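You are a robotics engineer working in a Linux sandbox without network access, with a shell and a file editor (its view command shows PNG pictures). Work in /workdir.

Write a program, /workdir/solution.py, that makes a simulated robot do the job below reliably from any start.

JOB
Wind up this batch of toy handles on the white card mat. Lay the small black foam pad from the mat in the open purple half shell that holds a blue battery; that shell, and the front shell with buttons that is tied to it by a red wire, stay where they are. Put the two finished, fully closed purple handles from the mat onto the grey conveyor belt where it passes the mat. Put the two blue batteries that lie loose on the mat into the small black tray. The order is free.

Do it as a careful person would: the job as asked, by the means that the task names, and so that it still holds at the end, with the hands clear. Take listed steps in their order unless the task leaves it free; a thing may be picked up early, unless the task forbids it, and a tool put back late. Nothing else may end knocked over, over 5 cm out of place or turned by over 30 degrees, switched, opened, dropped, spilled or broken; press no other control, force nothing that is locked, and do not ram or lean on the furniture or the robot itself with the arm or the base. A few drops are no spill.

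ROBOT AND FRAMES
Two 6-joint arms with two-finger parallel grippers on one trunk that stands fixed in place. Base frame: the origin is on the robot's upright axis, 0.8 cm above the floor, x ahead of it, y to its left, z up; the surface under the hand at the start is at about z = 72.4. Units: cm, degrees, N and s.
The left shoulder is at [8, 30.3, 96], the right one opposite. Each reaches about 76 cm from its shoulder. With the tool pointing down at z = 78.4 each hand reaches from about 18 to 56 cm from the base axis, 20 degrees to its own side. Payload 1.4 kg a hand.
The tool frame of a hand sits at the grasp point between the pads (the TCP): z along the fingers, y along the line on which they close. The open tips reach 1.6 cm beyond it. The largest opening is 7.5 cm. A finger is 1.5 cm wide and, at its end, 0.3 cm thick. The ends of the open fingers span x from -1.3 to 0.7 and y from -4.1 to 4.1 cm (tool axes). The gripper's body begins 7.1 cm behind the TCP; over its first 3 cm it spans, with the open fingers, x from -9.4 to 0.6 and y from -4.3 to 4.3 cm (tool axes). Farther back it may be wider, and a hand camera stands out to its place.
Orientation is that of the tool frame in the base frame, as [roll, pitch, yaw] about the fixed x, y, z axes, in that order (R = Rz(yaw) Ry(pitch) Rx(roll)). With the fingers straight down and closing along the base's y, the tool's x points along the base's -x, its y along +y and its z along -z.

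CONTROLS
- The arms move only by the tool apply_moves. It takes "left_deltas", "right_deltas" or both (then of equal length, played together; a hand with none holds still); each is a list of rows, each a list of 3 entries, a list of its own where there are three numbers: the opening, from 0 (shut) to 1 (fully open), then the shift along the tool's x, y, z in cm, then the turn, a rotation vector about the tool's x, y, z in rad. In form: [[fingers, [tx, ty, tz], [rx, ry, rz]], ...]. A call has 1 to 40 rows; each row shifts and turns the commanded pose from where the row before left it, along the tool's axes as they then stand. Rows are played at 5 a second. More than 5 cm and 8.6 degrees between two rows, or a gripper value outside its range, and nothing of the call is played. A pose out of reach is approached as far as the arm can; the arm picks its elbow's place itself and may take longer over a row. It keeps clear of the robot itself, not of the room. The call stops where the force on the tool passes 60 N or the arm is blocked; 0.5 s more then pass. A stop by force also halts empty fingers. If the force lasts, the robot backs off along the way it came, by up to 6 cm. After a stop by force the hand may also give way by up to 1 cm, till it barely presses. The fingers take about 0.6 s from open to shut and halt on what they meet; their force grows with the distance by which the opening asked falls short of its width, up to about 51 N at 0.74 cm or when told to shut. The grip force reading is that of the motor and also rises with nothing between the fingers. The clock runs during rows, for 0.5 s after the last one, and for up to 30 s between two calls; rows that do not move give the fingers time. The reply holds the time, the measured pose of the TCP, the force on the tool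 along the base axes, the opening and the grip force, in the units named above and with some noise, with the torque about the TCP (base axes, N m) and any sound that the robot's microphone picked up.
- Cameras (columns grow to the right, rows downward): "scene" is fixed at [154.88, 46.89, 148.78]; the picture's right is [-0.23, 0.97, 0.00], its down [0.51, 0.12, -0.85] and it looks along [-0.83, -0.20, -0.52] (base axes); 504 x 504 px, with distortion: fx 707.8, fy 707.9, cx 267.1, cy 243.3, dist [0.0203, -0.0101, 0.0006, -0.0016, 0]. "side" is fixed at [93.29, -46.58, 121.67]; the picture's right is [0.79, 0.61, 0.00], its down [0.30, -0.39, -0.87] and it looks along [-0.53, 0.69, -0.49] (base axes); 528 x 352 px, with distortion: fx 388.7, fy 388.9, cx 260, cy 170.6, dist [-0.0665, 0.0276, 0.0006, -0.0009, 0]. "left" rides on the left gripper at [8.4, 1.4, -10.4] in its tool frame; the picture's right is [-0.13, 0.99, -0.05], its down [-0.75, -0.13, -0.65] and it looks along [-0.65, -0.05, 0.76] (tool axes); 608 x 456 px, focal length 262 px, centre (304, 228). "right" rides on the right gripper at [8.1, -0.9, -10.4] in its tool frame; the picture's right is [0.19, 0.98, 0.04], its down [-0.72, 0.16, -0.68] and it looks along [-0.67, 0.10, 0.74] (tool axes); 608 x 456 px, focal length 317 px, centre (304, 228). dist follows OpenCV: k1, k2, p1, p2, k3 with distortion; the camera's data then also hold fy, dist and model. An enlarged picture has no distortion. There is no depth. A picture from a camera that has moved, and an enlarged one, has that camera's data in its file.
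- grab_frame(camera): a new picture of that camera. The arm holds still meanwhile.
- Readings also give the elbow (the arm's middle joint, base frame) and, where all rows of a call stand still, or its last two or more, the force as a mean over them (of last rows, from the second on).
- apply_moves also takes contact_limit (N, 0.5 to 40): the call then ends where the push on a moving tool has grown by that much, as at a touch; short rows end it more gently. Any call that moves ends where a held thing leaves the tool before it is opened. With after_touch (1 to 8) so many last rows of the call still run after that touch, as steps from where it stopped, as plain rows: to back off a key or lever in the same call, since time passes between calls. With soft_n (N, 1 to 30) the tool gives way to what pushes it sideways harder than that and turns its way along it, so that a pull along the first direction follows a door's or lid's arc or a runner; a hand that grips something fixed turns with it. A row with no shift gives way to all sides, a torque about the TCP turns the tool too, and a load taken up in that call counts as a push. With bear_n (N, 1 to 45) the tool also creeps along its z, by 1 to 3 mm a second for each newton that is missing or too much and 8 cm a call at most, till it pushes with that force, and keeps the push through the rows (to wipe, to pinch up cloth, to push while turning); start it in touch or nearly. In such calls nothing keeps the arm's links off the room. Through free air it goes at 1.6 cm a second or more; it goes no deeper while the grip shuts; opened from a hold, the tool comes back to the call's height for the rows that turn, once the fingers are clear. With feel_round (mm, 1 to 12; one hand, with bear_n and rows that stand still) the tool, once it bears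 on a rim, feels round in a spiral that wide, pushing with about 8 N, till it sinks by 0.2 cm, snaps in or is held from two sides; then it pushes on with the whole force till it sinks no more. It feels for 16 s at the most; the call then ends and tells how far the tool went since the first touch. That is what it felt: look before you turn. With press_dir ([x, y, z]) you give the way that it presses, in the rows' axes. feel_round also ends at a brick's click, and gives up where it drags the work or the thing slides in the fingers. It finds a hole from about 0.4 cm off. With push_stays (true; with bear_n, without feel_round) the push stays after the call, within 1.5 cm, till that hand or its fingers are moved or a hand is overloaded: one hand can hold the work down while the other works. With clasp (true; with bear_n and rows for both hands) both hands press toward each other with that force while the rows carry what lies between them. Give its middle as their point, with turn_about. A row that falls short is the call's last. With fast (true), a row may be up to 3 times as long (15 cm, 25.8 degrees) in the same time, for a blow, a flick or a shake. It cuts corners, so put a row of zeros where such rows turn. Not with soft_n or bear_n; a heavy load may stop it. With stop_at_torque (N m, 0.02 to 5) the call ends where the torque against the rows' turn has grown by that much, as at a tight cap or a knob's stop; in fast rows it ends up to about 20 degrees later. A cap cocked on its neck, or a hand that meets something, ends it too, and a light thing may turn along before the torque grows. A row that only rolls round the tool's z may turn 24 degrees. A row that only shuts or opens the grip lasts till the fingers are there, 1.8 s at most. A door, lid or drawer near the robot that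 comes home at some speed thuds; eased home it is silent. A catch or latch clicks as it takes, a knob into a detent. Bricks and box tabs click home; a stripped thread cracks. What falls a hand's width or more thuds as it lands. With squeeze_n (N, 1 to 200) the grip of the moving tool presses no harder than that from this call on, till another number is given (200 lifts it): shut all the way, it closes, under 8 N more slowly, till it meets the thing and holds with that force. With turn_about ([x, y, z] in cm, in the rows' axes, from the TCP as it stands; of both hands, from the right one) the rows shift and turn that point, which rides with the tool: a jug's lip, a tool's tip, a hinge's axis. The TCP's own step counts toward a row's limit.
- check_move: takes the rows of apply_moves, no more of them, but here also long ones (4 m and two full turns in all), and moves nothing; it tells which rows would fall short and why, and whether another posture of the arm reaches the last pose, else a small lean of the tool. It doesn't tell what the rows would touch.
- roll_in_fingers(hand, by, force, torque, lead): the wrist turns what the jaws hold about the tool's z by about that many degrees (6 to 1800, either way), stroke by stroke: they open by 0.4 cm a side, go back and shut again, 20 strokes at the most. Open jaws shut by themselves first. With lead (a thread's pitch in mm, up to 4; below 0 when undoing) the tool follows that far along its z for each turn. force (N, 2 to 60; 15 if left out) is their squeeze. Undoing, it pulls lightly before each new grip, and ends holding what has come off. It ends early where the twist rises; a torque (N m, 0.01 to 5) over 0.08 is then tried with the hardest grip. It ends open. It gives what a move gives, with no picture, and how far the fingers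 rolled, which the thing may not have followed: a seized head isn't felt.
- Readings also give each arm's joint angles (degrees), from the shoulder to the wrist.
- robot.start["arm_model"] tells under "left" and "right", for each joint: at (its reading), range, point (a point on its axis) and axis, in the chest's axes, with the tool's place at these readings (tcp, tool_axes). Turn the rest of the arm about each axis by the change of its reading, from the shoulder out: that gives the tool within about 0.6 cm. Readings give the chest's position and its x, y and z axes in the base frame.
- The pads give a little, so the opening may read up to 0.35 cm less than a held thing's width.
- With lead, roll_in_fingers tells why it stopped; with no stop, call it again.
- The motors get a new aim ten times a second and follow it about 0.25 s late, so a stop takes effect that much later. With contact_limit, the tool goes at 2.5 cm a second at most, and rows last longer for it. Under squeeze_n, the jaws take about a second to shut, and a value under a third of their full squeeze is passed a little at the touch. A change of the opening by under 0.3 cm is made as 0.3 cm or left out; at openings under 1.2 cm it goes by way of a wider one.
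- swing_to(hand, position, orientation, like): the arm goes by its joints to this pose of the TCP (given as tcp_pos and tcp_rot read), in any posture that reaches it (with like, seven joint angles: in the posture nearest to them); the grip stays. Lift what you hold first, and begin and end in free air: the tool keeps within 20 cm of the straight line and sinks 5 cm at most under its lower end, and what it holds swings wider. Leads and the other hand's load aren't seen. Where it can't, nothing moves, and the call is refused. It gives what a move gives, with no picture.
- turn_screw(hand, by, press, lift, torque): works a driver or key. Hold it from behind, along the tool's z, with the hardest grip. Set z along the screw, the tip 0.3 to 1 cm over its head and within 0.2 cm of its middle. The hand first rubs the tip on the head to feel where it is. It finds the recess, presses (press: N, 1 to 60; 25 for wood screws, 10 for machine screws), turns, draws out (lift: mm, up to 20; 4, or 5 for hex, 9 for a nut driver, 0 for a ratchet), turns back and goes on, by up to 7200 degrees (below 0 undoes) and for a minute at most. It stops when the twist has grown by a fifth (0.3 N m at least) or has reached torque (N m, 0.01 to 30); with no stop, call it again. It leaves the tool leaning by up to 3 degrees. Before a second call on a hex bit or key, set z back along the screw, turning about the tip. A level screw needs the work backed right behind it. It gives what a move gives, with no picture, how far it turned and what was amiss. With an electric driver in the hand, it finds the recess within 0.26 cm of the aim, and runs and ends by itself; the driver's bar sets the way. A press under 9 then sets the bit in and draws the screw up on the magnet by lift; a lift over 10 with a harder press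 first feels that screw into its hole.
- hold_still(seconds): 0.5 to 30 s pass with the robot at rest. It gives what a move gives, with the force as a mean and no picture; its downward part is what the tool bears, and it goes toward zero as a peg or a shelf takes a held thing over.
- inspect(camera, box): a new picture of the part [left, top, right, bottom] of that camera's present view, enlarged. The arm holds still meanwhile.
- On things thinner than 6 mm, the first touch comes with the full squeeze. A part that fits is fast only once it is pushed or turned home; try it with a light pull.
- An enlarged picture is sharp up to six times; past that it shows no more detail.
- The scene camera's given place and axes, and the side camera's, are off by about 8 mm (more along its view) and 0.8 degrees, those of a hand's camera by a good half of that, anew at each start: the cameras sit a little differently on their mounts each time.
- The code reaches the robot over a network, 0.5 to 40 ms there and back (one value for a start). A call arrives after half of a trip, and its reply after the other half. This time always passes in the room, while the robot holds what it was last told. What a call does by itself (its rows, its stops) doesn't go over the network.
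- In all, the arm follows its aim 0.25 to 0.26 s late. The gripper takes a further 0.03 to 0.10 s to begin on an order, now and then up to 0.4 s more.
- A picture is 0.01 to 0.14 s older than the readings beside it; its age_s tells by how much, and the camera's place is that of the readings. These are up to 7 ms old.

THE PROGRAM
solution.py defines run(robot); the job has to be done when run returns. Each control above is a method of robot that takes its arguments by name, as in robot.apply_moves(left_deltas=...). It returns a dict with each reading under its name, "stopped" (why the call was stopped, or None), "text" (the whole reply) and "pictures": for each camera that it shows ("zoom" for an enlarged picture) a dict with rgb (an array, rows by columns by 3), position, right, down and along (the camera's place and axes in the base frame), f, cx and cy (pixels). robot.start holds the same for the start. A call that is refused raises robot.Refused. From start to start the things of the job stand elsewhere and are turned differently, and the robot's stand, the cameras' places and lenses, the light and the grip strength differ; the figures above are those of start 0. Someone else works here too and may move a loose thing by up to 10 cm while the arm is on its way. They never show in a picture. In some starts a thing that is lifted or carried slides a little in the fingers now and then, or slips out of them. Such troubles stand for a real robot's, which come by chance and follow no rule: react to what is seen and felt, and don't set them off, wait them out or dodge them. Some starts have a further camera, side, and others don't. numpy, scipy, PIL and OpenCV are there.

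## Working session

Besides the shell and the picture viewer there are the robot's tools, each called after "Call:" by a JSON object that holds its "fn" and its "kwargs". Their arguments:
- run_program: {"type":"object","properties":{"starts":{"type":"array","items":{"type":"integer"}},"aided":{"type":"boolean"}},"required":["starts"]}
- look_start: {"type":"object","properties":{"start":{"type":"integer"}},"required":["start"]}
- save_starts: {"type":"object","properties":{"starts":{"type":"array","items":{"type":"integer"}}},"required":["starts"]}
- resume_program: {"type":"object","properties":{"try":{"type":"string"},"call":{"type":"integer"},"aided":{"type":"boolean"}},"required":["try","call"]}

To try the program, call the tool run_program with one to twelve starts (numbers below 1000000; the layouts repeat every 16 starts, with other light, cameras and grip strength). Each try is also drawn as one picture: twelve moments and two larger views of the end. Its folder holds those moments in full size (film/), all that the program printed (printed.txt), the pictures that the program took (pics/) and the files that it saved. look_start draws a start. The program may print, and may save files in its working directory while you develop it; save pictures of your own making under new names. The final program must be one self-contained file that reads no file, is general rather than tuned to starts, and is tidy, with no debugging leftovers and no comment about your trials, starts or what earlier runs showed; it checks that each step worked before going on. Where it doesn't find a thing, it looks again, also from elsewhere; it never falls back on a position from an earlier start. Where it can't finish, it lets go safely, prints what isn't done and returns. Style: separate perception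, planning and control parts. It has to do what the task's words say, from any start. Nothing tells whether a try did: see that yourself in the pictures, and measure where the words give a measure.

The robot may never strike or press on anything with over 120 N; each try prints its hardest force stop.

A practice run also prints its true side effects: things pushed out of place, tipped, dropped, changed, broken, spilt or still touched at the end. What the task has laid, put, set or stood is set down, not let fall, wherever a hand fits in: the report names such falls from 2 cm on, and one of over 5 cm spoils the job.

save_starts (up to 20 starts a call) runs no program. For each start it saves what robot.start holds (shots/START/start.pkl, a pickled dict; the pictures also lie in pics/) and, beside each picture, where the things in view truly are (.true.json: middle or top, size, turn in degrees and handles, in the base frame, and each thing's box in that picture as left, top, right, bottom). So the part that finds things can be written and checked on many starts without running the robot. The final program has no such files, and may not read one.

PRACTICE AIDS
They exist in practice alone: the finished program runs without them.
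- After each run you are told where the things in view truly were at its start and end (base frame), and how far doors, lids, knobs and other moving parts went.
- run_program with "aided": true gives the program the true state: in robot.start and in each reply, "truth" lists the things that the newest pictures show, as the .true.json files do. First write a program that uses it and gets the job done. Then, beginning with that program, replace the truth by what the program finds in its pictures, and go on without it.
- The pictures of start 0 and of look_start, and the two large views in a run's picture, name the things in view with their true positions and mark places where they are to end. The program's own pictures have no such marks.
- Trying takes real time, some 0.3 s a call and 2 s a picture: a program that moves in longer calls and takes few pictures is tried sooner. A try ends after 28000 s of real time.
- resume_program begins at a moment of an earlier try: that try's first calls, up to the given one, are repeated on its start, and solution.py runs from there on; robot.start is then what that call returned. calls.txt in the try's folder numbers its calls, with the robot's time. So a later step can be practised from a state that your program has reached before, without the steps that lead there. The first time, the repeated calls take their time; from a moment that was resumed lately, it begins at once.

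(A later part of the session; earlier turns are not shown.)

```bash
cd /workdir && cat src/e_plan.py src/f_control.py
```

```text
# ======================================================================================
# Planning
# ======================================================================================

CLUTTER_HEIGHT = 6.2    # allowed for whatever stands beside the mat
TRAVEL_HEIGHT = 8.5     # of the lowest part of an empty hand on its way
HOVER_HEIGHT = 5.0      # of the fingertips over a thing, before and after a grip
JOINT_MARGIN = 2.5 * DEG
OUT_OF_QUESTION = 1e3   # a cost


@dataclass
class Handling:
    """How a kind of thing is gripped."""
    axis: float         # height of the gripped axis, as a share of the thing's
    waist: float        # width at the grip, as a share of the thing's
    floor: float        # least height of the fingertips over the bench
    depths: tuple       # least and best reach of the fingertips beyond the axis
    leans: tuple        # greatest lean of the tool round the thing's axis and along it (degrees)
    roll: int           # how far the thing may be rolled on its way, for the sake of reach
    release: float      # how far each finger opens to let go
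    room: float         # clearance that is comfortable
    lift: float         # least height at which it is carried
    squeeze: float
    shut: float = 0.0   # the opening that the fingers don't pass


HANDLING = {
    BATTERY: Handling(0.5, 1.0, 0.15, (0.15, 0.55), (16, 32), 0, 0.25, 1.0, 2.5, 18),
    HANDLE: Handling(0.44, 0.9, 0.2, (0.25, 1.0), (28, 32), 28, 0.7, 2.2, 2.5, 35),
    PAD: Handling(0.5, 1.0, 0.3, (-0.05, 0.25), (8, 32), 0, 0.2, 1.0, 4.0, 2, 0.3),
}


def hand_points(opening):
    """Points on the fingers, the gripper's body, its camera and the wrist, in the tool frame."""
    parts = [([-9.4, -4.5, 0.7], [-5.5, 0, 5.5], [-7.1]), ([7.5, 10.8], [-2.6, 2.6], [-9.8, -13]),
             ([-12.0], [-3.0, 3.0], [-13.0, -20.0])]
    return np.vstack([finger_corners(opening).reshape(-1, 3)]
                     + [np.stack(combinations(*part), -1) for part in parts])


def outline_points(thing):
    """Points round the foot of a thing, in its own frame."""
    along, across = combinations(np.linspace(-0.5, 0.5, 9), [-0.5, 0.5])
    return np.stack([along * thing.length, across * thing.width, 0 * along], -1)


def gap_to(box, points):
    return np.maximum(box.distance(points), points[..., 2] - box.centre[2] - box.height)


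def clearance(layout, points, holder=None):
    """How far sets of points stay from all that is on the bench; they may enter the holder."""
    mat, height = layout.mat, points[..., 2] - layout.mat.centre[2]
    free = [Box(mat.at(-2.0), mat.yaw, mat.length + 3, mat.width + 24)]
    if layout.belt is not None:
        free.append(replace(layout.belt, centre=layout.belt.at(-10), length=layout.belt.length + 20))
    for tray in layout.all(TRAY):
        free += [replace(tray.grown(1.5), centre=tray.centre + step * unit(mat.centre - tray.centre))
                 for step in (0, 4, 8)]
    gaps = [np.max([height - CLUTTER_HEIGHT] + [-area.distance(points) for area in free], axis=0)]
    gaps += [gap_to(thing, points) for thing in layout.without(holder).things]
    if holder is not None and holder.kind is TRAY:
        gaps.append(np.maximum(0.25 * height - 0.65 - holder.distance(points), height - holder.height))
    return np.min(gaps, axis=0).min(-1)


def hurdles(layout, thing, goals):
    """The height of what lies on a thing's straight way to each of its goals."""
    outline = outline_points(thing)
    swept = np.linspace(transform(thing.pose, outline), transform(goals, outline), 12)
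    return np.max([np.zeros(len(goals))] + [other.height * (other.distance(swept) < 1.0).any((0, 2))
                                            for other in layout.things], axis=0)


def shortfall(value, least, enough):
    """A cost that grows from 0 at enough to 1 at the least, and rules out anything less."""
    share = np.maximum(enough - value, 0) / (enough - least)
    return share ** 2 + OUT_OF_QUESTION * (share > 1)


def is_done(layout, thing):
    """Whether a thing lies where the job wants it."""
    goal = layout.belt if thing.kind is HANDLE else holder_for(layout, thing.kind)
    if goal is None:
        return False
    ends = thing.at(np.array([-0.5, 0.5]) * thing.length)
    along, across = [goal.length / 2, goal.width / 2] - np.abs(goal.local(ends)[:, :2]).max(0)
    return along > (-4.0 if thing.kind is HANDLE else 0.0) and across > 0.3 * thing.width


def holder_for(layout, kind):
    return layout.one({BATTERY: TRAY, PAD: OPEN_SHELL}.get(kind))


def goals_for(layout, thing):
    """Poses in which a thing may be set down, and a cost for each."""
    holder = holder_for(layout, thing.kind)
    if thing.kind is HANDLE:
        holder = layout.belt
        along, inside, yaw, half = combinations(
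            np.arange(-0.4, 0.3, 0.04) * holder.length, [1.6, 2.4, 3.4, 5.0, 8.0, 10.5],
            np.array([-40, -15, 0, 15, 40]) * DEG, [0, np.pi])
        reach = (np.abs(np.sin(yaw)) * thing.length + np.cos(yaw) * thing.width) / 2
        places, yaw = holder.at(along, holder.width / 2 - inside - reach, -0.1), yaw + half
        costs = (3 * shortfall(inside, 1.0, 5.0)
                 + 2 * shortfall((holder.length - thing.length) / 2 - abs(along), -2.0, 3.0))
    elif thing.kind is BATTERY:
        along, across, yaw, half = combinations(np.linspace(-0.22, 0.22, 11), np.linspace(-0.16, 0.16, 5),
                                                np.arange(-36, 37, 12) * DEG, [0, np.pi])
        places, yaw = holder.at(along * holder.length, across * holder.width, 0.1), yaw + half
        costs = 0 * yaw
    else:
        yaw = np.array([0, np.pi])
        places, costs = holder.at(np.full(2, -0.265 * holder.length), 0, PAD_SEAT * holder.height), 0 * yaw
    keep = costs < OUT_OF_QUESTION
    return make_pose(turn((holder.yaw + yaw[keep, None]) * UP), places[keep]), costs[keep]


def grips_for(thing, opening):
    """Ways to grip a thing, in its frame: the tool's poses as it takes it and as it lets go,
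    the ways back out from these, and their costs."""
    rule = HANDLING[thing.kind]
    lean, roll, pitch, half = combinations(
        np.arange(-rule.leans[0], rule.leans[0] + 1, 4), np.arange(0, rule.roll + 1, 7),
        np.arange(-rule.leans[1], rule.leans[1] + 1, 8), [0, np.pi])
    leans = np.stack([lean, lean + np.sign(lean) * roll])[..., None] * DEG
    upright = turn(half[:, None] * UP) @ turn((np.pi + leans) * [1, 0, 0])
    axes = upright @ turn(pitch[:, None] * [0, DEG, 0])
    hand = hand_points(opening) - TIP_REACH * UP
    axis, sink = rule.axis * thing.height, -axes[..., 2, 2]
    heights = axis + axes[0, :, 2] @ hand.T
    depth = np.minimum((heights.min(1) - rule.floor) / sink[0], rule.depths[1])
    grips = make_pose(axes, axis * UP + axes[..., 2] * (depth - TIP_REACH)[:, None])
    fall = np.maximum(-transform(grips[1], hand_points(waist(thing)))[..., 2].min(1), 0)
    body = transform(grips, hand_points(opening)[hand[:, 2] < -5.5])[..., 2].min((0, 2))
    costs = ((lean / rule.leans[0]) ** 2 + (pitch / rule.leans[1]) ** 2 + roll / 12 + 4 * fall
             + shortfall(depth, *rule.depths) + shortfall(body, 1.2, 3.0))
    keep = (costs < OUT_OF_QUESTION) & ((roll == 0) | (abs(lean) >= 12))
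    return grips[:, keep], (upright[..., 2] / upright[..., 2:, 2])[:, keep], costs[keep]


def waist(thing):
    return HANDLING[thing.kind].waist * thing.width


def release_width(thing):
    return waist(thing) + 2 * HANDLING[thing.kind].release


@dataclass
class Stop:
    """One end of a transfer: the thing as it lies there, and in its frame the tool's pose
    and its way out."""
    thing: Thing
    grip: np.ndarray
    way_out: np.ndarray

    def tool(self, out=0.0):
        """The tool's pose, drawn back by a height."""
        return self.thing.pose @ shifted(self.grip, out * self.way_out)


@dataclass
class Transfer:
    """One way to move a thing."""
    side: str
    take: Stop
    leave: Stop
    opening: float
    cost: float
    path: np.ndarray = None

    def room_needed(self):
        """Points on the hand and the thing as it is let go."""
        thing = self.leave.thing
        return np.vstack([transform(self.leave.tool(), hand_points(release_width(thing))),
                          transform(thing.pose, outline_points(thing))])


class Planner:
    """Chooses grips, places and paths.  Its poses are true ones, in the bench's frame."""

    def __init__(self, eyes):
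        self.eyes = eyes
        self.failed_grips = []

    def repeats(self, poses):
        """How often a grip like each of these has failed."""
        return sum((np.linalg.norm((poses - failed)[:, :3], axis=1) < [0.25, 0.25, 0.25, 2.0]).all(1)
                   for failed in self.failed_grips)

    def joints(self, side, poses):
        """The joint readings at true poses, and their margin to the limits."""
        return self.eyes[side].kinematics.inverse(poses, self.eyes[side].offsets)

    def options(self, layout, thing, sides):
        """Ways to move a thing, the cheapest first."""
        rule, holder, rest = HANDLING[thing.kind], holder_for(layout, thing.kind), layout.without(thing)
        source = holder if holder is not None and holder.distance(thing.centre) < 0 else None
        goals, goal_costs = goals_for(layout, thing)
        room = clearance(rest, transform(goals, outline_points(thing)), holder)
        goals, goal_costs, room = goals[room > 0], goal_costs[room > 0], room[room > 0]
        goal_costs = goal_costs + 0.12 * hurdles(rest, thing, goals) ** 2
        results = [thing.put(goal) for goal in goals]
        options = []
        for side, (gap, gap_cost) in product(sides, ((0.85, 0.0), (0.5, 1.2))):
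            opening = waist(thing) + 2 * gap
            grips, ways_out, costs = grips_for(thing, opening)
            stages = np.stack([grips, shifted(grips, HOVER_HEIGHT * ways_out)], axis=1)
            joints, margin = self.joints(side, thing.pose @ stages[0])
            gaps = clearance(rest, transform(thing.pose @ stages[0], hand_points(opening)), source)
            costs = (costs + gap_cost + shortfall(margin.min(0), JOINT_MARGIN, 8 * DEG)
                     + 4 * shortfall(gaps.min(0), -0.2, rule.room)
                     + 2 * self.repeats(thing.pose @ grips[0]))
            good = np.flatnonzero(costs < OUT_OF_QUESTION)
            if not len(good) or not len(goals):
                continue
            ends, margin = self.joints(side, goals[:, None, None] @ stages[1][:, good])
            totals = (costs[good] + goal_costs[:, None] + shortfall(margin.min(1), JOINT_MARGIN, 8 * DEG)
                      + 0.2 * np.abs(ends[:, 0, :, 5] - joints[0, good, 5]))
            goal, rank = combinations(np.arange(len(goals)), [k for k in (0, 1, 3, 8, 20) if k < len(good)])
            column = np.argsort(totals, axis=1)[goal, rank]
            hands = transform(goals[goal] @ grips[1, good[column]], hand_points(release_width(thing)))
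            gaps = np.minimum(clearance(rest, hands, holder), room[goal])
            totals = totals[goal, column] + 4 * shortfall(gaps, 0.0, rule.room)
            options += [Transfer(side, Stop(thing, grips[0, k], ways_out[0, k]),
                                 Stop(results[g], grips[1, k], ways_out[1, k]), opening, total)
                        for g, k, total in zip(goal, good[column], totals) if total < OUT_OF_QUESTION]
        return sorted(options, key=lambda option: option.cost)

    def transfer(self, layout, thing, follower, sides):
        """The best way to move a thing that leaves room for the next one of its kind."""
        options = self.options(layout, thing, sides)
        later = best_per_goal(self.options(layout.without(thing), follower, sides)) if follower else []
        if later:
            points = np.array([option.room_needed() for option in later])
            points = points[:, points[..., 2].min(0) < layout.mat.centre[2] + thing.height + 1]
            costs = np.array([option.cost for option in later])
            options = best_per_goal(options)[:300]
            for option in options:
                gaps = gap_to(option.leave.thing, points).min(1)
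                option.cost += (costs + 4 * shortfall(gaps, 0.0, HANDLING[thing.kind].room)).min()
        best = None
        for option in sorted(options, key=lambda option: option.cost)[:40]:
            if best is not None and option.cost > best.cost:
                break
            option.path, cost = self.carry(layout, option)
            option.cost += cost
            if option.path is not None and (best is None or option.cost < best.cost):
                best = option
        return best

    def carry(self, layout, transfer):
        """A low path that takes the gripped thing, level, from over its place to over its goal,
        rather round other things than over them, and its cost."""
        side, take, leave, thing = transfer.side, transfer.take, transfer.leave, transfer.take.thing
        change = np.diff(self.joints(side, np.array([take.tool(), leave.tool()]))[0], axis=0)[0]
        swing = change[0] - change[5]
        swing += wrapped(leave.thing.yaw - thing.yaw - swing)
        share, way = np.linspace(0, 1, 31)[:, None], (leave.thing.centre - thing.centre) * [1, 1, 0]
        places = make_pose(turn((thing.yaw + share * swing) * UP), thing.centre + share * way)
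        level = places @ between(take.grip, leave.grip, share)
        aside = np.sin(np.pi * share) * np.cross(UP, way)
        points = np.vstack([hand_points(waist(thing)),
                            transform(np.linalg.inv(take.grip), outline_points(thing))])

        def is_clear(path):
            return clearance(layout.without(thing), transform(path[1:], points)).min() > 1.0

        for cost, rise, bow in sorted((0.6 * rise + 2 * abs(bow), rise, bow)
                                      for rise in np.arange(0, 6, 0.5) for bow in np.arange(-4, 5) / 12):
            path = shifted(level, (HANDLING[thing.kind].lift + rise) * UP + bow * aside)
            if is_clear(path):
                path = self.reachable(side, path)
                if self.joints(side, path)[1].min() > 0.5 * JOINT_MARGIN and is_clear(path):
                    return path, cost
        return None, OUT_OF_QUESTION

    def reachable(self, side, poses):
        """The poses, drawn towards the arm's base as far as is needed to reach them."""
        inward = unit((self.eyes[side].kinematics.base - poses[:, :3, 3]) * [1, 1, 0])
        drawn = shifted(poses, np.arange(0, 8, 0.25)[:, None, None] * inward)
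        margin = np.minimum(self.joints(side, drawn)[1], 0.8 * JOINT_MARGIN)
        return drawn[margin.argmax(0), np.arange(len(poses))]

    def travel(self, side, start, end, floor):
        """A path for the empty hand: up, across by the joints with all of it above a floor, down."""
        def raised(poses):
            lowest = transform(poses, hand_points(MAX_OPENING))[..., 2].min(-1)
            return self.reachable(side, shifted(poses, np.maximum(floor - lowest, 0)[:, None] * UP))

        kinematics = self.eyes[side].kinematics
        first, last = kinematics.inverse(raised(np.array([start, end])))[0]
        across = [kinematics.forward(joints) for joints in np.linspace(first, last, 24)]
        return [*raised(np.array(across)), end]

    def look(self, side, target, height, roll):
        """A pose from which the hand's camera sees a place, or None if that is too far off."""
        offset = target - self.eyes[side].kinematics.base
        azimuth = np.arctan2(offset[1], offset[0])
        upright = turn((azimuth + np.pi - roll) * UP) @ turn([np.pi, 0, 0])
        strain = np.linspace(0, 1, 41)[:, None]
        poses = make_pose(turn(-35 * DEG * strain * heading(azimuth + np.pi / 2)) @ upright,
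                          target + height * UP - 18 * strain * heading(azimuth))
        return next(iter(poses[self.joints(side, poses)[1] > 2 * JOINT_MARGIN]), None)


def best_per_goal(options):
    return list({option.leave.thing: option for option in reversed(options)}.values())


# ======================================================================================
# Control
# ======================================================================================

LEVER = np.repeat([1.0, 15.0], 3)     # weighs a pose's turn against its shift


class Setback(Exception):
    """A step didn't go as planned; the bench has to be looked over anew."""


class Trail:
    """How far a soft arm stays behind its command: by the tool's sag, and by each
    joint's play against the way in which it has turned last."""

    USUAL_PLAY = np.array([0.2, 0.65, 0.35, 0.2, 0.25, 0.25]) * DEG
    MOST_SAG = np.repeat([3.0, 4 * DEG], 3)

    def __init__(self, kinematics):
        self.kinematics, self.play, self.sag = kinematics, self.USUAL_PLAY, np.zeros(6)
        self.record = [np.zeros((7, 6))]

    def command(self, joints, ways):
        return nudged(self.kinematics.forward(joints + self.play * ways), self.sag)

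    def learn(self, joints, ways, command):
        pose = self.kinematics.forward(joints)
        effects = np.array([difference(pose, self.kinematics.forward(joints + step)) / DEG
                            for step in np.diag(ways) * DEG])
        lag = difference(pose, command)
        self.record.append(np.vstack([effects, lag]) * LEVER)
        changes = np.hstack(np.diff(self.record, axis=0)).T
        trust = 1 / self.USUAL_PLAY
        self.play = np.linalg.lstsq(np.vstack([changes[:, :6], np.diag(trust)]),
                                    np.r_[changes[:, 6], np.ones(6)], rcond=None)[0]
        self.sag = np.clip((self.sag + lag - self.play @ effects) / 2, -self.MOST_SAG, self.MOST_SAG)


class Arm:
    """One arm with its gripper and camera.  It takes true poses, and allows for what lies
    between the truth and the readings (slack) and between the readings and the command."""

    def __init__(self, robot, side):
        self.robot, self.side, self.readings = robot, side, robot.start
        self.kinematics = Kinematics(robot.start["arm_model"][side],
                                     np.array(robot.start["chest position"]))
        camera = View.of(robot.start["pictures"][side])
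        self.eye = Eye(self.kinematics, np.linalg.inv(self.read_pose) @ camera.pose)
        self.picture_size = camera.size
        self.command, self.opening = self.read_pose, MAX_OPENING
        self.slack, self.trail = np.zeros(6), Trail(self.kinematics)

    def reading(self, name):
        return self.readings[f"{self.side}_{name}"]

    @property
    def read_pose(self):
        axes = Rotation.from_euler("xyz", self.reading("tcp_rot"), degrees=True).as_matrix()
        return make_pose(axes, self.reading("tcp_pos"))

    @property
    def joints(self):
        return self.kinematics.inverse(self.read_pose)[0]

    @property
    def pose(self):
        return nudged(self.kinematics.forward(self.joints + self.eye.offsets), self.slack)

    def play(self, steps, **options):
        """Send steps of the commanded pose.  Tells why the robot stopped early, if it did."""
        rows = [[self.opening / MAX_OPENING, step[:3, 3].tolist(), turn_vector(step[:3, :3]).tolist()]
                for step in steps]
        self.readings = self.robot.apply_moves(**{f"{self.side}_deltas": rows}, **options)
        return "out of reach" if "out of reach" in self.readings["text"] else self.readings["stopped"]

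    def move(self, path, pace):
        """Go through true poses by at most pace cm a row, taking up the joints' play first."""
        path = np.array([nudged(pose, -self.slack) for pose in [self.pose, *path]])
        aims = self.kinematics.inverse(path, self.eye.offsets)[0]
        ways = np.clip(np.diff(aims, axis=0) / (0.25 * DEG), -1, 1)
        ways = np.vstack([ways[0], ways])
        poses = paced([self.command, *map(self.trail.command, aims, ways)], pace)
        for first in range(0, len(poses) - 1, 40):
            part = poses[first:first + 41]
            stopped = self.play(np.linalg.inv(part[:-1]) @ part[1:])
            self.command = part[-1]
            if stopped or np.linalg.norm((self.command - self.read_pose)[:3, 3]) > 5.0:
                self.catch_up(part)
                raise Setback(f"the {self.side} arm didn't get on ({stopped or 'held back'})")
        self.trail.learn(self.joints, ways[-1], self.command)

    def catch_up(self, commands):
        """Go on from where the arm has got to along a broken-off run of commands."""
        fine = paced(commands, 0.1)
        misses = [difference(self.read_pose, pose) for pose in fine]
        nearest = fine[np.linalg.norm(misses * LEVER, axis=1).argmin()]
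        self.command = make_pose(nearest[:3, :3], self.read_pose[:3, 3])
        self.trail = Trail(self.kinematics)

    def go(self, path, pace, tolerance=0.9):
        """Move through free air, and see that the hand has got there."""
        for _ in range(4):
            self.move(path, pace)
            path = path[-1:]
            if np.linalg.norm((path[0] - self.pose)[:3, 3]) < tolerance:
                return
        raise Setback(f"the {self.side} hand didn't get to its aim")

    def settle(self, pose, tolerance):
        """Take out what is left of the level way to a pose near by."""
        for _ in range(4):
            miss = difference(pose, self.pose)
            if np.linalg.norm(miss[:2]) < tolerance:
                return
            self.move([shifted(pose, (min(miss[2], 0) - 0.15) * UP)], 0.4)

    def lower(self, pose):
        """Go down to a pose in short stages, till something holds the soft arm up.
        Tells how far above the pose the hand has stayed."""
        count = int(max(self.pose[2, 3] - pose[2, 3], 0)) + 1
        for stage in [*between(self.pose, pose, np.arange(1, count + 1)[:, None] / count), pose]:
            if 0.25 < self.pose[2, 3] - stage[2, 3] < 2.0:
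                self.move([stage], 0.4)
        return self.pose[2, 3] - pose[2, 3]

    def open(self, opening):
        width = self.reading("width")
        for self.opening in np.linspace(width, opening, max(int((opening - width) / 0.4), 1) + 1)[1:]:
            self.play([np.eye(4)] * 2, squeeze_n=10)

    def shut(self, opening, squeeze):
        self.opening = opening
        self.play([np.eye(4)] * 5, squeeze_n=squeeze)

    def picture(self, box=None):
        box = [0, 0, *self.picture_size] if box is None else box
        return enlarged(self.robot, self.side, box)


def enlarged(robot, camera, box):
    return View.of(robot.inspect(camera=camera, box=[int(edge) for edge in box])["pictures"]["zoom"])


def paced(path, pace):
    """Poses along a path, at most pace cm and 7 degrees apart and closer at its ends."""
    changes = np.array([difference(start, end) for start, end in zip(path, path[1:])])
    efforts = np.maximum(np.linalg.norm(changes[:, :3], axis=1) / pace,
                         np.linalg.norm(changes[:, 3:], axis=1) / min(7 * DEG, 4 * DEG * pace))
    marks = np.r_[0, np.cumsum(efforts + 1e-6)]
    strides = np.r_[0, 0.5, np.ones(int(marks[-1])), 0.5, 0]
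    places = np.interp(np.cumsum(strides) * marks[-1] / strides.sum(), marks, np.arange(len(path)))
    legs = np.minimum(places.astype(int), len(path) - 2)
    return np.array([nudged(path[leg], (place - leg) * changes[leg]) for leg, place in zip(legs, places)])
```

```bash
cd /workdir && cat src/g_job.py src/z_dev.py; sed -n 130,172p src/b_view.py
```

```text
# ======================================================================================
# The job
# ======================================================================================

WANTED = {BATTERY: 2, HANDLE: 2, PAD: 1}
REST_AZIMUTH = {"left": 35 * DEG, "right": -35 * DEG}
# Places to look at, as shares of the mat's length, with the wrist's roll in degrees.
LEFT_LOOKS = [(0.18, 0), (0.16, 55), (-0.05, -10)]
RIGHT_LOOKS = [(-0.25, -65), (-0.32, 0), (-0.45, 65)]


def folded(azimuth):
    """The joints of an arm that is drawn in."""
    return np.array([azimuth, -5 * DEG, 90 * DEG, 80 * DEG, 0, 0])


class Job:
    def __init__(self, robot):
        self.robot = robot
        self.arms = {side: Arm(robot, side) for side in ("left", "right")}
        self.planner = Planner({side: arm.eye for side, arm in self.arms.items()})
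        self.shoulder_z = self.arms["left"].kinematics.base[2]
        self.bench = self.layout = self.active = None
        self.sides = []
        self.failures = []

    # ---------------------------------------------------------------- getting about

    def travel(self, arm, pose):
        """Take an empty hand to a pose, with the other arm out of the way."""
        if self.active not in (None, arm):
            self.rest()
        self.active = arm
        floor = self.bench.z + TRAVEL_HEIGHT if self.sides else self.shoulder_z + 1
        arm.go(self.planner.travel(arm.side, arm.pose, pose, floor), 3.0, 1.5)

    def rest(self):
        if self.active is not None:
            self.travel(self.active, self.active.kinematics.forward(folded(REST_AZIMUTH[self.active.side])))
            self.active = None

    # ---------------------------------------------------------------- looking

    def overview(self):
        height, width = self.robot.start["pictures"]["scene"]["rgb"].shape[:2]
        return enlarged(self.robot, "scene", [0, 0, width, height])

    def scene_views(self, camera, mat):
        """The scene camera's whole view and a sharper one of the mat, with the arms aside."""
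        zone = Box(mat.at(-0.15 * mat.length, -0.1 * mat.width), mat.yaw, 1.35 * mat.length, 1.3 * mat.width)
        pixels = camera.project(Raster(zone, 0.5).points().reshape(-1, 3))

        def hidden(arm, azimuth):
            return sample(arm_mask(camera, arm.kinematics, folded(azimuth)), pixels).mean()

        gain, side, azimuth = max(
            (hidden(arm, REST_AZIMUTH[side]) - hidden(arm, share * REST_AZIMUTH[side]),
             side, share * REST_AZIMUTH[side])
            for side, arm in self.arms.items() for share in (-1.3, -0.6, 0.0))
        self.rest()
        if gain > 0.03:
            self.travel(self.arms[side], self.arms[side].kinematics.forward(folded(azimuth)))
        tiles = [enlarged(self.robot, "scene", box) for box in tiling(pixels, camera.size)]
        views = [self.overview(), stitched(tiles)]
        for view, arm in product(views, self.arms.values()):
            view.pose = camera.pose
            view.usable *= ~arm_mask(view, arm.kinematics, arm.joints)
        return views

    def sight(self, arm):
        """A picture from the hand, which also tells where the hand truly is."""
        sighting = Sighting(arm.eye, arm.picture(), arm.reading("width"))
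        if arm.side in self.sides:
            self.bench.locate(sighting)
            arm.slack = difference(arm.kinematics.forward(sighting.joints + arm.eye.offsets), sighting.tool)
        return sighting

    def close_up(self, arm, sighting, thing):
        """An enlarged picture of a thing, from where a sighting has just been made."""
        size = arm.picture_size // 2
        corner = np.clip(sighting.view.project(thing.centre) - size / 2, 0, arm.picture_size - size).astype(int)
        view = replace(arm.picture([*corner, *corner + size]), pose=sighting.view.pose)
        view.usable *= ~gripper_mask(view, arm.eye.mount, sighting.opening)
        return view

    def nearest_arm(self, place):
        return min((self.arms[side] for side in self.sides or self.arms),
                   key=lambda arm: np.linalg.norm(arm.kinematics.base - place))

    def look_at(self, arm, place, height, roll):
        pose = self.planner.look(arm.side, place, height, roll)
        if pose is None:
            return []
        self.travel(arm, pose)
        return [self.sight(arm)]

    def look_round(self, variant):
        """Hand pictures of the whole mat; each variant takes them from other places."""
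        mat = self.bench.mat
        rounds = [(self.nearest_arm(mat.at(0.2 * mat.length)), LEFT_LOOKS),
                  (self.nearest_arm(mat.at(-0.7 * mat.length)), RIGHT_LOOKS)]
        shift, twist = 0.15 * mat.width * np.sin(2.0 * variant), 25 * np.sin(2.7 * variant)
        return [sighting for arm, looks in rounds for share, roll in looks
                for sighting in self.look_at(arm, mat.at(share * mat.length, shift), 15, (roll + twist) * DEG)]

    def find_bench(self):
        """Find the mat with the scene camera, and its height with a first look from a hand."""
        for azimuth in (1.0, -0.6, 0.2):
            for arm in self.arms.values():
                self.active = None
                self.travel(arm, arm.kinematics.forward(folded(azimuth * REST_AZIMUTH[arm.side])))
            camera = self.overview()
            found = find_mat(camera, self.shoulder_z - 17)
            if found is not None:
                break
        else:
            raise Setback("the mat wasn't found")
        for self.active in self.arms.values():
            self.rest()
        self.bench = Bench(*self.scene_views(camera, found[0]), *found)
        mat = self.bench.mat
        for along, across, roll in ((0.1, 0.1, 0), (0.2, -0.2, 40), (-0.15, 0.3, -40), (0.4, 0.2, 60)):
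            place = mat.at(along * mat.length, across * mat.width)
            for sighting in self.look_at(self.nearest_arm(place), place, 21, roll * DEG):
                if self.bench.locate(sighting, rough=True) and len(sighting.rays) >= 20:
                    return self.bench.adjust([sighting])
        raise Setback("the height of the mat wasn't found")

    def set_up(self):
        self.find_bench()
        sightings = self.look_round(0)
        self.bench.calibrate(sightings)
        sightings = [sighting for sighting in sightings if len(sighting.rays)]
        self.sides = [side for side, arm in self.arms.items()
                      if any(sighting.eye is arm.eye for sighting in sightings)]
        views = [self.bench.overview, self.bench.closeup] + [sighting.view for sighting in sightings]
        self.layout = Finder(self.bench, views).layout()

    def survey(self, variant):
        views = [sighting.view for sighting in self.look_round(variant)]
        views += self.scene_views(self.bench.overview, self.bench.mat)
        self.layout = Finder(self.bench, views).layout()

    def track(self, arm, thing, others, neighbours=()):
        """Where a new picture from the hand shows a thing, if that is about where it was,
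        and if none of the neighbours has been moved."""
        sighting = self.sight(arm)
        views = [self.close_up(arm, sighting, thing) if thing.kind is PAD else sighting.view]
        found = Finder(self.bench, views).tracked(thing, others)
        if found is None:
            raise Setback(f"the {thing.kind.name} isn't where it was expected")
        for neighbour in neighbours:
            around = [found] + [other for other in others if other is not neighbour]
            if Finder(self.bench, [sighting.view]).gone(neighbour, around):
                raise Setback(f"the {neighbour.kind.name} has been moved")
        return found

    # ---------------------------------------------------------------- moving things

    @staticmethod
    def holds(arm, thing):
        if thing.kind is PAD:
            return arm.reading("width") > arm.opening + 0.22 or arm.reading("gripper_force") > 1.5
        return 0.5 < arm.reading("width") / waist(thing) < 1.35

    def take(self, arm, transfer):
        stop, others = transfer.take, self.layout.things
        rule, above = HANDLING[stop.thing.kind], 0.6 * stop.thing.height + 1.2
        large = [other for other in others if other.kind in (HANDLE, OPEN_SHELL, FRONT_SHELL, TRAY)]
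        arm.opening = transfer.opening
        self.travel(arm, stop.tool(HOVER_HEIGHT))
        stop.thing = self.track(arm, stop.thing, others, [] if self.failed(stop.thing) else large)
        arm.go([stop.tool(above)], 0.8)
        stop.thing = self.track(arm, stop.thing, others)
        arm.settle(stop.tool(above), 0.2)
        if arm.lower(stop.tool()) > 0.45 * stop.thing.height:
            arm.move([stop.tool(HOVER_HEIGHT)], 1.0)
            raise Setback(f"the fingers met something on the way to the {stop.thing.kind.name}")
        arm.shut(rule.shut, rule.squeeze)
        if not self.holds(arm, stop.thing):
            arm.open(transfer.opening)
            arm.move([stop.tool(HOVER_HEIGHT)], 1.0)
            raise Setback(f"the fingers missed the {stop.thing.kind.name}")

    def bring(self, arm, transfer):
        """Carry the thing along its path, and aim it by a fresh look at its goal."""
        stop = transfer.leave
        arm.go(transfer.path[:1], 0.8, 0.6)
        arm.go(transfer.path[1:], 1.6)
        holder = holder_for(self.layout, stop.thing.kind)
        if holder is None:
            self.sight(arm)
        else:
            held = stop.thing.put(arm.pose @ np.linalg.inv(stop.grip))
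            found = self.track(arm, holder, self.layout.without(holder).things + [held])
            stop.thing = stop.thing.put(found.pose @ np.linalg.inv(holder.pose) @ stop.thing.pose)
            self.layout.things[self.layout.things.index(holder)] = found
        above = shifted(stop.tool(), 2.0 * UP)
        arm.go([above], 0.8)
        self.sight(arm)
        arm.settle(above, 0.4 if holder is None else 0.15)
        if not self.holds(arm, stop.thing):
            raise Setback(f"the {stop.thing.kind.name} slipped out")

    def bring_back(self, arm, transfer):
        nearest = np.linalg.norm((transfer.path - arm.pose)[:, :3, 3], axis=1).argmin()
        try:
            arm.go(transfer.path[nearest::-1], 1.6)
        finally:
            stop = transfer.take
            below = shifted(stop.thing.pose, (arm.pose - stop.tool())[:3, 3] * [1, 1, 0])
            self.set_down(arm, replace(stop, thing=stop.thing.put(below)))

    @staticmethod
    def set_down(arm, stop):
        try:
            arm.lower(stop.tool())
        finally:
            arm.open(release_width(stop.thing))
            arm.move([stop.tool(HOVER_HEIGHT)], 0.4)

    def transfer(self, transfer):
        """Move one thing to its goal and see that it lies there."""
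        arm, thing = self.arms[transfer.side], transfer.take.thing
        self.layout = self.layout.without(thing)
        self.take(arm, transfer)
        try:
            self.bring(arm, transfer)
        except Exception:
            if self.holds(arm, thing):
                self.bring_back(arm, transfer)
            raise
        self.set_down(arm, transfer.leave)
        result = self.track(arm, transfer.leave.thing, self.layout.things)
        self.layout.things.append(result)
        if not is_done(self.layout, result):
            raise Setback(f"the {thing.kind.name} didn't stay at its goal")

    # ---------------------------------------------------------------- the whole job

    def missing(self, kind):
        """How many things of a kind are not yet seen at their goal."""
        things = self.layout.all(kind) if self.layout else []
        return max(WANTED[kind] - sum(is_done(self.layout, thing) for thing in things), 0)

    def failed(self, thing):
        """How often it has gone wrong to move a thing from where it lies."""
        return sum(other.kind is thing.kind and np.linalg.norm(other.centre - thing.centre) < 1.5
                   for other in self.failures)

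    def waiting(self, kind):
        """The things of a kind that can be moved now, those nearest to the belt first."""
        layout = self.layout
        if (layout.belt if kind is HANDLE else holder_for(layout, kind)) is None:
            return []
        loose = sorted((thing for thing in layout.all(kind) if not is_done(layout, thing)),
                       key=lambda thing: max(layout.mat.distance(thing.centre), 0))
        return sorted((thing for thing in loose[:self.missing(kind)] if self.failed(thing) < 5),
                      key=lambda thing: layout.mat.local(thing.centre)[1])

    def move_all(self, things):
        """Move the things in turn, till one of them calls for a new look."""
        for k, thing in enumerate(things):
            follower = next((other for other in things[k + 1:] if other.kind is thing.kind), None)
            transfer = self.planner.transfer(self.layout, thing, follower, self.sides)
            if transfer is None:
                print(f"No way found to move the {thing.kind.name}.")
                self.failures += [thing, thing]
                continue
            try:
                self.transfer(transfer)
            except Setback as setback:
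                print(f"Looking again: {setback}.")
                self.failures.append(thing)
                self.planner.failed_grips.append(transfer.take.tool())
                return

    def work(self):
        self.set_up()
        fruitless = 0
        for variant in range(1, 16):
            things = [thing for kind in WANTED for thing in self.waiting(kind)]
            fruitless += not things
            if fruitless > 2 or not any(map(self.missing, WANTED)):
                return
            self.move_all(sorted(things, key=lambda thing: self.failed(thing) // 2))
            self.survey(variant)


def run(robot):
    job = Job(robot)
    for step in (job.work, job.rest):
        try:
            step()
        except (Setback, robot.Refused) as trouble:
            print(f"Giving up: {trouble}.")
    for kind in WANTED:
        if job.missing(kind):
            print(f"Not done: {job.missing(kind)} x {kind.name} not seen at its goal.")


import pickle, time, traceback
np.set_printoptions(precision=2, suppress=True, linewidth=200)
_F = None
def DBG(*a):
    if _F: print(*a, file=_F, flush=True)
def _pack(r):
    r = dict(r); P = {}
    for c, p in (r.get('pictures') or {}).items():
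        p = dict(p); p['png'] = cv2.imencode('.png', p.pop('rgb'))[1]; P[c] = p
    r['pictures'] = P
    return r
class _Rec:
    def __init__(self, robot):
        self.r, self.start, self.Refused = robot, robot.start, robot.Refused
        self.f = open('calls.pkl', 'wb'); pickle.dump(_pack(robot.start), self.f); self.n = 0
    def __getattr__(self, name):
        def call(**k):
            r = getattr(self.r, name)(**k); self.n += 1
            pickle.dump((name, k, _pack(r)), self.f); self.f.flush()
            return r
        return call
def _wrap(cls, name, fn):
    old = getattr(cls, name)
    def new(self, *a, **k):
        r = old(self, *a, **k); fn(self, r, *a, **k); return r
    setattr(cls, name, new)
def _show(P, tr, L, *a):
    if tr is None: return DBG('PLAN none')
    g=tr.take.grip;a,a2=[np.arctan2(x.way_out[1],1)/DEG for x in(tr.take,tr.leave)];b=np.arcsin(g[2,0]/np.cos(a*DEG))/DEG;r=tr.leave.thing;H=holder_for(L,r.kind) or L.belt
    m=P.joints(tr.side,np.array([tr.take.tool(),tr.leave.tool()]))[1].min()/DEG;l=H.local(r.centre)
    if r.kind is HANDLE: l[1]=H.width/2-l[1]
    DBG(f"PLAN {r.kind.name} {tr.side} a{a:.0f}>{a2:.0f} b{b:.0f} open{tr.opening:.1f} m{m:.0f} @{l[0]:.1f},{l[1]:.1f},{wrapped(r.yaw-H.yaw,np.pi)/DEG:.0f} c{tr.cost:.1f} lift{(tr.path[0]-tr.take.tool())[2,3]:.1f}", tr.take.thing.centre, r.centre)
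def _play(s, r, steps, **k):
    t = s.readings['text']; snd = [l for l in t.split('\n') if 'sound' in l.lower() or 'heard' in l.lower()]
    if r or snd: DBG(f'  #{s.robot.n} STOP' if r else f'  #{s.robot.n}', r, snd)
_wrap(Planner, 'transfer', _show)
_wrap(Arm, 'play', _play)
_wrap(Arm, 'move', lambda s, r, path, pace, **k: DBG(f'  #{s.robot.n} {s.side[0]} p{pace}', path[-1][:3, 3], 'err', difference(path[-1], s.pose)[:3], 'Fz', s.reading('contact_force')[2], 'w', s.reading('width'), 'pl', round(s.trail.play[1] / DEG, 2), 'sag', round(s.trail.sag[2], 2)))
_wrap(Arm, 'shut', lambda s, r, *q: DBG(f'  #{s.robot.n} shut w', s.reading('width'), s.reading('gripper_force'), s.pose[:3, 3]))
_wrap(Arm, 'open', lambda s, r, q: DBG(f'  #{s.robot.n} open', round(q, 2), s.reading('width')))
_wrap(Job, 'sight', lambda s, r, arm: DBG(f'  #{s.robot.n} sight', len(r.rays), 'slack', arm.slack / np.repeat([1, DEG], 3)))
_wrap(Bench, 'adjust', lambda s, r, S: DBG('adjust', s.mat.centre, round(s.mat.width, 1), [len(x.rays) for x in S]))
_wrap(Finder, 'layout', lambda s, L: DBG('LAYOUT', ' '.join(f"{t.kind.name[:2]}{L.mat.local(t.centre)[:2].round(1).tolist()}{'*' if t.kind in WANTED and is_done(L, t) else ''}" for t in L.things), L.belt and L.mat.local(L.belt.at(0, L.belt.width / 2))))
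def _bx(t): return None if t is None else (t.kind.name if isinstance(t, Thing) else None, t.centre, t.yaw, t.length, t.width, t.height)
def _dump(F, what, **k):
    V = [(cv2.imencode('.png', np.uint8(np.clip(v.rgb + 0.5, 0, 255)))[1], v.pose, v.lens, cv2.imencode('.png', np.uint8(v.usable > 0.99))[1]) for v in F.views]
    if _F: pickle.dump(dict(what=what, n=_R.n, mat=_bx(F.mat), white=F.white, views=V, **k), open('finder.pkl', 'ab'))
_wrap(Finder, 'layout', lambda s, L: _dump(s, 'layout', things=[_bx(t) for t in L.things], belt=_bx(L.belt)))
_wrap(Finder, 'tracked', lambda s, r, thing, others: _dump(s, 'track', thing=_bx(thing), found=_bx(r), things=[_bx(t) for t in others]))
_run = run
def run(robot):
    global _F, _R
    _F = open('dbg.txt', 'w'); t = time.process_time()
    _R = _Rec(robot)
    try: _run(_R)
    except Exception: print(traceback.format_exc()[-900:])
    DBG('cpu', round(time.process_time() - t))
    total, weights = 0.0, 0.0
    for gain, (rgb, seen) in zip(gains, parts):
        weight = np.minimum(cv2.distanceTransform(np.uint8(seen > 0.99), cv2.DIST_L2, 3), 80)
        total, weights = total + float(gain) * rgb * weight[..., None], weights + weight
    return View(total / np.maximum(weights, 1e-6)[..., None], tiles[0].pose, lens,
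                np.float32(weights > 0))


class Colours:
    """The colour classes of a picture, by ratios that don't change with its exposure."""

    def __init__(self, rgb, seen, white=(1.0, 1.0, 1.0)):
        red, green, blue = np.moveaxis(blurred(rgb, 0.7) / np.float32(white) + 6, -1, 0)
        self.seen = seen
        self.grey = (red + green + blue) / 3
        self.cool, self.bluish = np.log(green / red), np.log(blue / green)
        self.greenish = (self.cool - self.bluish) / 2
        self.blue = seen & (self.bluish > 0.22) & (self.cool > 0.33)
        self.purple = seen & (self.bluish > 0.3) & (self.cool > -0.35) & ~self.blue
        self.yellow = seen & (self.bluish < -0.3) & (self.cool > -0.25) & (self.cool < 0.1)


def box_sums(raster, evidence, yaw, sizes):
    """For boxes of one yaw and several sizes: the evidence in them (cm2), at every place."""
    side = int(np.hypot(*raster.size))
    turned = Raster(Box(raster.area.centre, yaw, side / raster.scale, side / raster.scale),
                    raster.scale)
    corner, right, down = raster.pixels(turned.points(np.array([[0, 0], [1, 0], [0, 1]])))
    warp = np.column_stack([right - corner, down - corner, corner])
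    image = cv2.warpAffine(np.float32(evidence), warp, turned.size,
                           flags=cv2.INTER_LINEAR | cv2.WARP_INVERSE_MAP) / raster.scale ** 2
    for size in sizes:
        kernel = [2 * round(extent * raster.scale / 2 - 0.5) + 1 for extent in size]
        sums = cv2.boxFilter(image, -1, kernel, normalize=False, borderType=cv2.BORDER_CONSTANT)
        yield cv2.warpAffine(sums, warp, raster.size)


def best_box(raster, evidence, sizes, yaws, layers=((0.0, 1.0),), allowed=None):
    """The box that gathers the most evidence, and how much.  Each of the layers is a
    margin round the box with the weight that the evidence within that margin gets."""
    best, most = None, -np.inf
    for yaw in yaws:
        sums = box_sums(raster, evidence, yaw, [(length + 2 * margin, width + 2 * margin)
```

```bash
cd /workdir && cat tl.py sh.py ev.py mv.py t21.py ed.py; ls runs/017_start28; cat runs/017_start28/printed.txt | head -60
```

```text
import pickle, json, numpy as np, cv2, glob, os
def load(s):
    st=pickle.load(open(f'/workdir/shots/{s}/start.pkl','rb'))
    tr=json.load(open(f'/workdir/shots/{s}/pics/000_scene.true.json'))['things']
    return st,tr
def sheet(imgs,cols,fn,labels=None):
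    h=max(i.shape[0] for i in imgs); w=max(i.shape[1] for i in imgs)
    rows=(len(imgs)+cols-1)//cols
    S=np.zeros((rows*h,cols*w,3),np.uint8)
    for k,i in enumerate(imgs):
        i=np.ascontiguousarray(i)
        if labels: cv2.putText(i,str(labels[k]),(4,16),0,0.6,(255,255,0),2)
        S[k//cols*h:k//cols*h+i.shape[0],k%cols*w:k%cols*w+i.shape[1]]=i
    cv2.imwrite(fn,S[...,::-1])
def alltruth(s):
    T=[]
    for k in range(s%16,64,16):
      for f in glob.glob(f'/workdir/shots/{k}/pics/*.true.json'):
        for t in json.load(open(f))['things']:
            t.pop('box',None)
            p=np.array(t.get('centre',t.get('top')))
            if not any(u['name']==t['name'] and ('top' in u)==('top' in t) and np.linalg.norm(np.array(u.get('centre',u.get('top')))-p)<1.5 for u in T): T.append(t)
    return T
def get(T,name,top=False): return [t for t in T if t['name'].startswith(name) and ('top' in t)==top and 'button' not in t['name']]
def unpack(p):
    p=dict(p)
    if 'png' in p: p['rgb']=cv2.imdecode(p.pop('png'),1)
    return p
def loadlog(d):
    st,L=pickle.load(open(d+'/log.pkl','rb'))
    st['pictures']={c:unpack(p) for c,p in st['pictures'].items()}
    for l in L: l['pic']=unpack(l['pic'])
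    return st,L
def truemat(s):
    T=alltruth(s);b=get(T,'conveyor',1)[0];k=b['size'][0]/56.3;a=np.radians(b['yaw']+90);n=np.array([np.cos(a),np.sin(a),0]);t=np.array([-n[1],n[0],0])
    m=get(T,'card mat',1)
    return (np.array(m[0]['top']) if m else np.array(b['top'])+k*(4.08*t-30.56*n+[0,0,.25])),a+np.radians(92),k
np.set_printoptions(precision=2,suppress=True,linewidth=200)
def drawbox(I,raster,b,col=(255,0,0)):
    P=raster.pixels(b.at(np.array([-1,1,1,-1])*b.length/2,np.array([-1,-1,1,1])*b.width/2))
    cv2.polylines(I,[(P*16).round().astype(np.int32)],True,col,1,cv2.LINE_AA,4)
def u8(x): return np.ascontiguousarray(np.clip(x,0,255).astype(np.uint8))
from scipy.spatial.transform import Rotation
def tool(S,h):
    P=np.eye(4);P[:3,:3]=Rotation.from_euler('xyz',S[h+'_tcp_rot'],degrees=True).as_matrix();P[:3,3]=S[h+'_tcp_pos'];return P
def loadcal(s,G):
    c=pickle.load(open(f'/workdir/view/cal{s}.pkl','rb'))
    def up(v): return None if v is None else G['View'](v[0].astype(np.float32),v[1],v[2],np.float32(v[3]))
    mat=G['Box'](**c['mat']);tm,ty,k=truemat(s)
    def tf(p): return np.array(p)-tm+mat.centre
    return mat,c['white'],up(c['overview']),[up(v) for v in c['tiles']],[(t,h,up(v),up(z)) for t,h,v,z in c['S']],tf,k
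def runtruth(s):
    fn=f'/workdir/view/truth{s}.pkl'
    if os.path.exists(fn): return pickle.load(open(fn,'rb'))
    T=alltruth(s)
    for d in glob.glob(f'/workdir/runs/00[45]_start{s}'):
      for l in pickle.load(open(d+'/log.pkl','rb'))[1]:
        for t in l['truth']:
            p=np.array(t.get('centre',t.get('top')))
            if not any(u['name']==t['name'] and ('top' in u)==('top' in t) and np.linalg.norm(np.array(u.get('centre',u.get('top')))-p)<1.5 for u in T): T.append(t)
    pickle.dump(T,open(fn,'wb'));return T
def calls(d):
    f=open(d+'/calls.pkl','rb');L=[('start',{},pickle.load(f))]
    while True:
        try: L.append(pickle.load(f))
        except EOFError: return L
def pic(L,n,cam='zoom'): return unpack(L[n][2]['pictures'][cam])
def finds(d,G,what=None):
    import types
    f=open(d+'/finder.pkl','rb');K={k.name:k for k in vars(G).values() if isinstance(k,G.Kind)}
    def bx(b): return None if b is None else G.Box(*b[1:]) if b[0] is None else G.Thing(*b[1:],K[b[0]])
    while True:
        try: r=pickle.load(f)
        except EOFError: return
        if what and r['what']!=what: continue
        r['views']=[G.View(np.float32(cv2.imdecode(a,1)),p,l,np.float32(cv2.imdecode(u,0))) for a,p,l,u in r['views']]
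        for k in ('mat','belt','thing','found'): r[k]=bx(r.get(k))
        r['things']=[bx(t) for t in r['things']]
        yield types.SimpleNamespace(**r)
import sys; from tl import *
d=glob.glob(f'runs/{sys.argv[1]}*')[0];L=calls(d);ns=[int(a) for a in sys.argv[2:]]
I=[pic(L,n)['rgb'] for n in ns];print([i.shape for i in I])
w=640 if len(I)<=4 else 426
sheet([cv2.resize(i,(w,w*i.shape[0]//i.shape[1]),interpolation=cv2.INTER_AREA) for i in I],2 if len(I)<=4 else 3,'view/s.png',ns)
import sys;from tl import *
import solution as G
def box(t,top=False): return G.Box(np.array(t['top' if top else 'centre']),np.radians(t['yaw']),*t['size'][:2])
for pat in sys.argv[1:]:
  for d in sorted(glob.glob(f'runs/{pat}*')):
    L=calls(d);T={}
    for a,k,r in L:
        for t in r.get('truth') or []: T[t['name']+('^' if 'top' in t else '')]=t
    sh=T['toy handle number one'];k=sh['size'][1]/16.4;S=G.Box(np.array(sh['centre']),np.radians(sh['yaw']+90),0,0);p=T['foam pad'];c=S.local(np.array(p['corners']))/k;c=c[np.argsort(c[:,0])]
    o=f"{d[5:]} k{k:.2f} pad {S.local(np.array(p['centre']))/k} ends z {c[:2,2].mean():.2f} {c[2:,2].mean():.2f} top {(p['top_z']-sh['centre'][2])/k:.2f} |"
    B=box(T['conveyor belt^'],1)
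    for n in('twelve','fourteen'):
        h=T['finished handle number '+n];l=B.local(np.array(h['centre']));o+=f" t{l[0]:.0f} in{B.width/2+l[1]:.1f} tilt{h['tilt']}"
    print(o)
# mv.py PATS: non-job things that moved in aided runs, and job things that moved before being gripped
import sys;from tl import *
for pat in sys.argv[1:]:
  for d in sorted(glob.glob(f'runs/{pat}*')):
    L=calls(d);K={};o=[];R=L[0][2];multi=set()
    for n,(a,k,r) in enumerate(L):
        N=[t['name']+str('top' in t) for t in r.get('truth') or []];multi|={x for x in N if N.count(x)>1}
    for t in runtruth(int(d.split('start')[1])%16):
        if 'centre' in t and t['name']+'False' not in multi and 'spare' not in t['name'] and t['name']!='battery': K.setdefault(t['name']+'False',(np.array(t['centre']),t.get('yaw',0)))
    first=min(n for n,(a,k,r) in enumerate(L) if k.get('squeeze_n'))
    for n,(a,k,r) in enumerate(L):
        for t in r.get('truth') or []:
            key=t['name']+str('top' in t)
            if 'button' in key or 'tape' in key or 'lead' in key or 'top' in t: continue
            job=any(x in key for x in('finished','foam pad','spare battery'))
            if key in multi and not 'spare battery' in key or job and n>first: continue
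            p=np.array(t['centre']);y=t.get('yaw',0)
            if key in multi:
                S=K.setdefault(key,[])
                if not any(np.linalg.norm((p-q)[:2])<.8 for q in S):
                    S.append(p)
                    if len(S)>2: o.append(f"#{n} {t['name']} new {p}")
                continue
            q,z=K.setdefault(key,(p,y))
            if np.linalg.norm((p-q)[:2])>.8 or abs((y-z+180)%360-180)>4: o.append(f"#{n} {t['name']} {np.linalg.norm((p-q)[:2]):.1f}cm {(y-z+180)%360-180:.0f}deg");K[key]=(p,y)
    print(d[5:],'; '.join(o[:6]))
import sys;from tl import *
L=calls(glob.glob(f'runs/{sys.argv[1]}*')[0]);last=None
for n,(a,k,r) in enumerate(L):
    x=[(t['centre'],t.get('yaw'),t.get('tilt')) for t in r.get('truth') or [] if sys.argv[2] in t['name'] and 'button' not in t['name']]
    if x and x!=last: print(n,x,[t['centre'] for t in r['truth'] if sys.argv[2] in t['name'] and 'power' in t['name']]);last=x
def sub(fn,a,b):
    fn='/workdir/src/'+fn if not fn.startswith('/') else fn
    s=open(fn).read();assert s.count(a)==1,(fn,a[:60],s.count(a));open(fn,'w').write(s.replace(a,b))
def block(fn,a,z,b):
    "replace from a up to (not including) z"
    fn='/workdir/src/'+fn;s=open(fn).read();assert s.count(a)==1,(fn,a,s.count(a));i=s.index(a);j=s.index(z,i+1) if z else len(s);open(fn,'w').write(s[:i]+b+s[j:])
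calls.pkl
calls.txt
dbg.txt
film
film.png
finder.pkl
pics
printed.txt
solution.py
Looking again: the tray isn't where it was expected.
Looking again: the handle isn't where it was expected.
```

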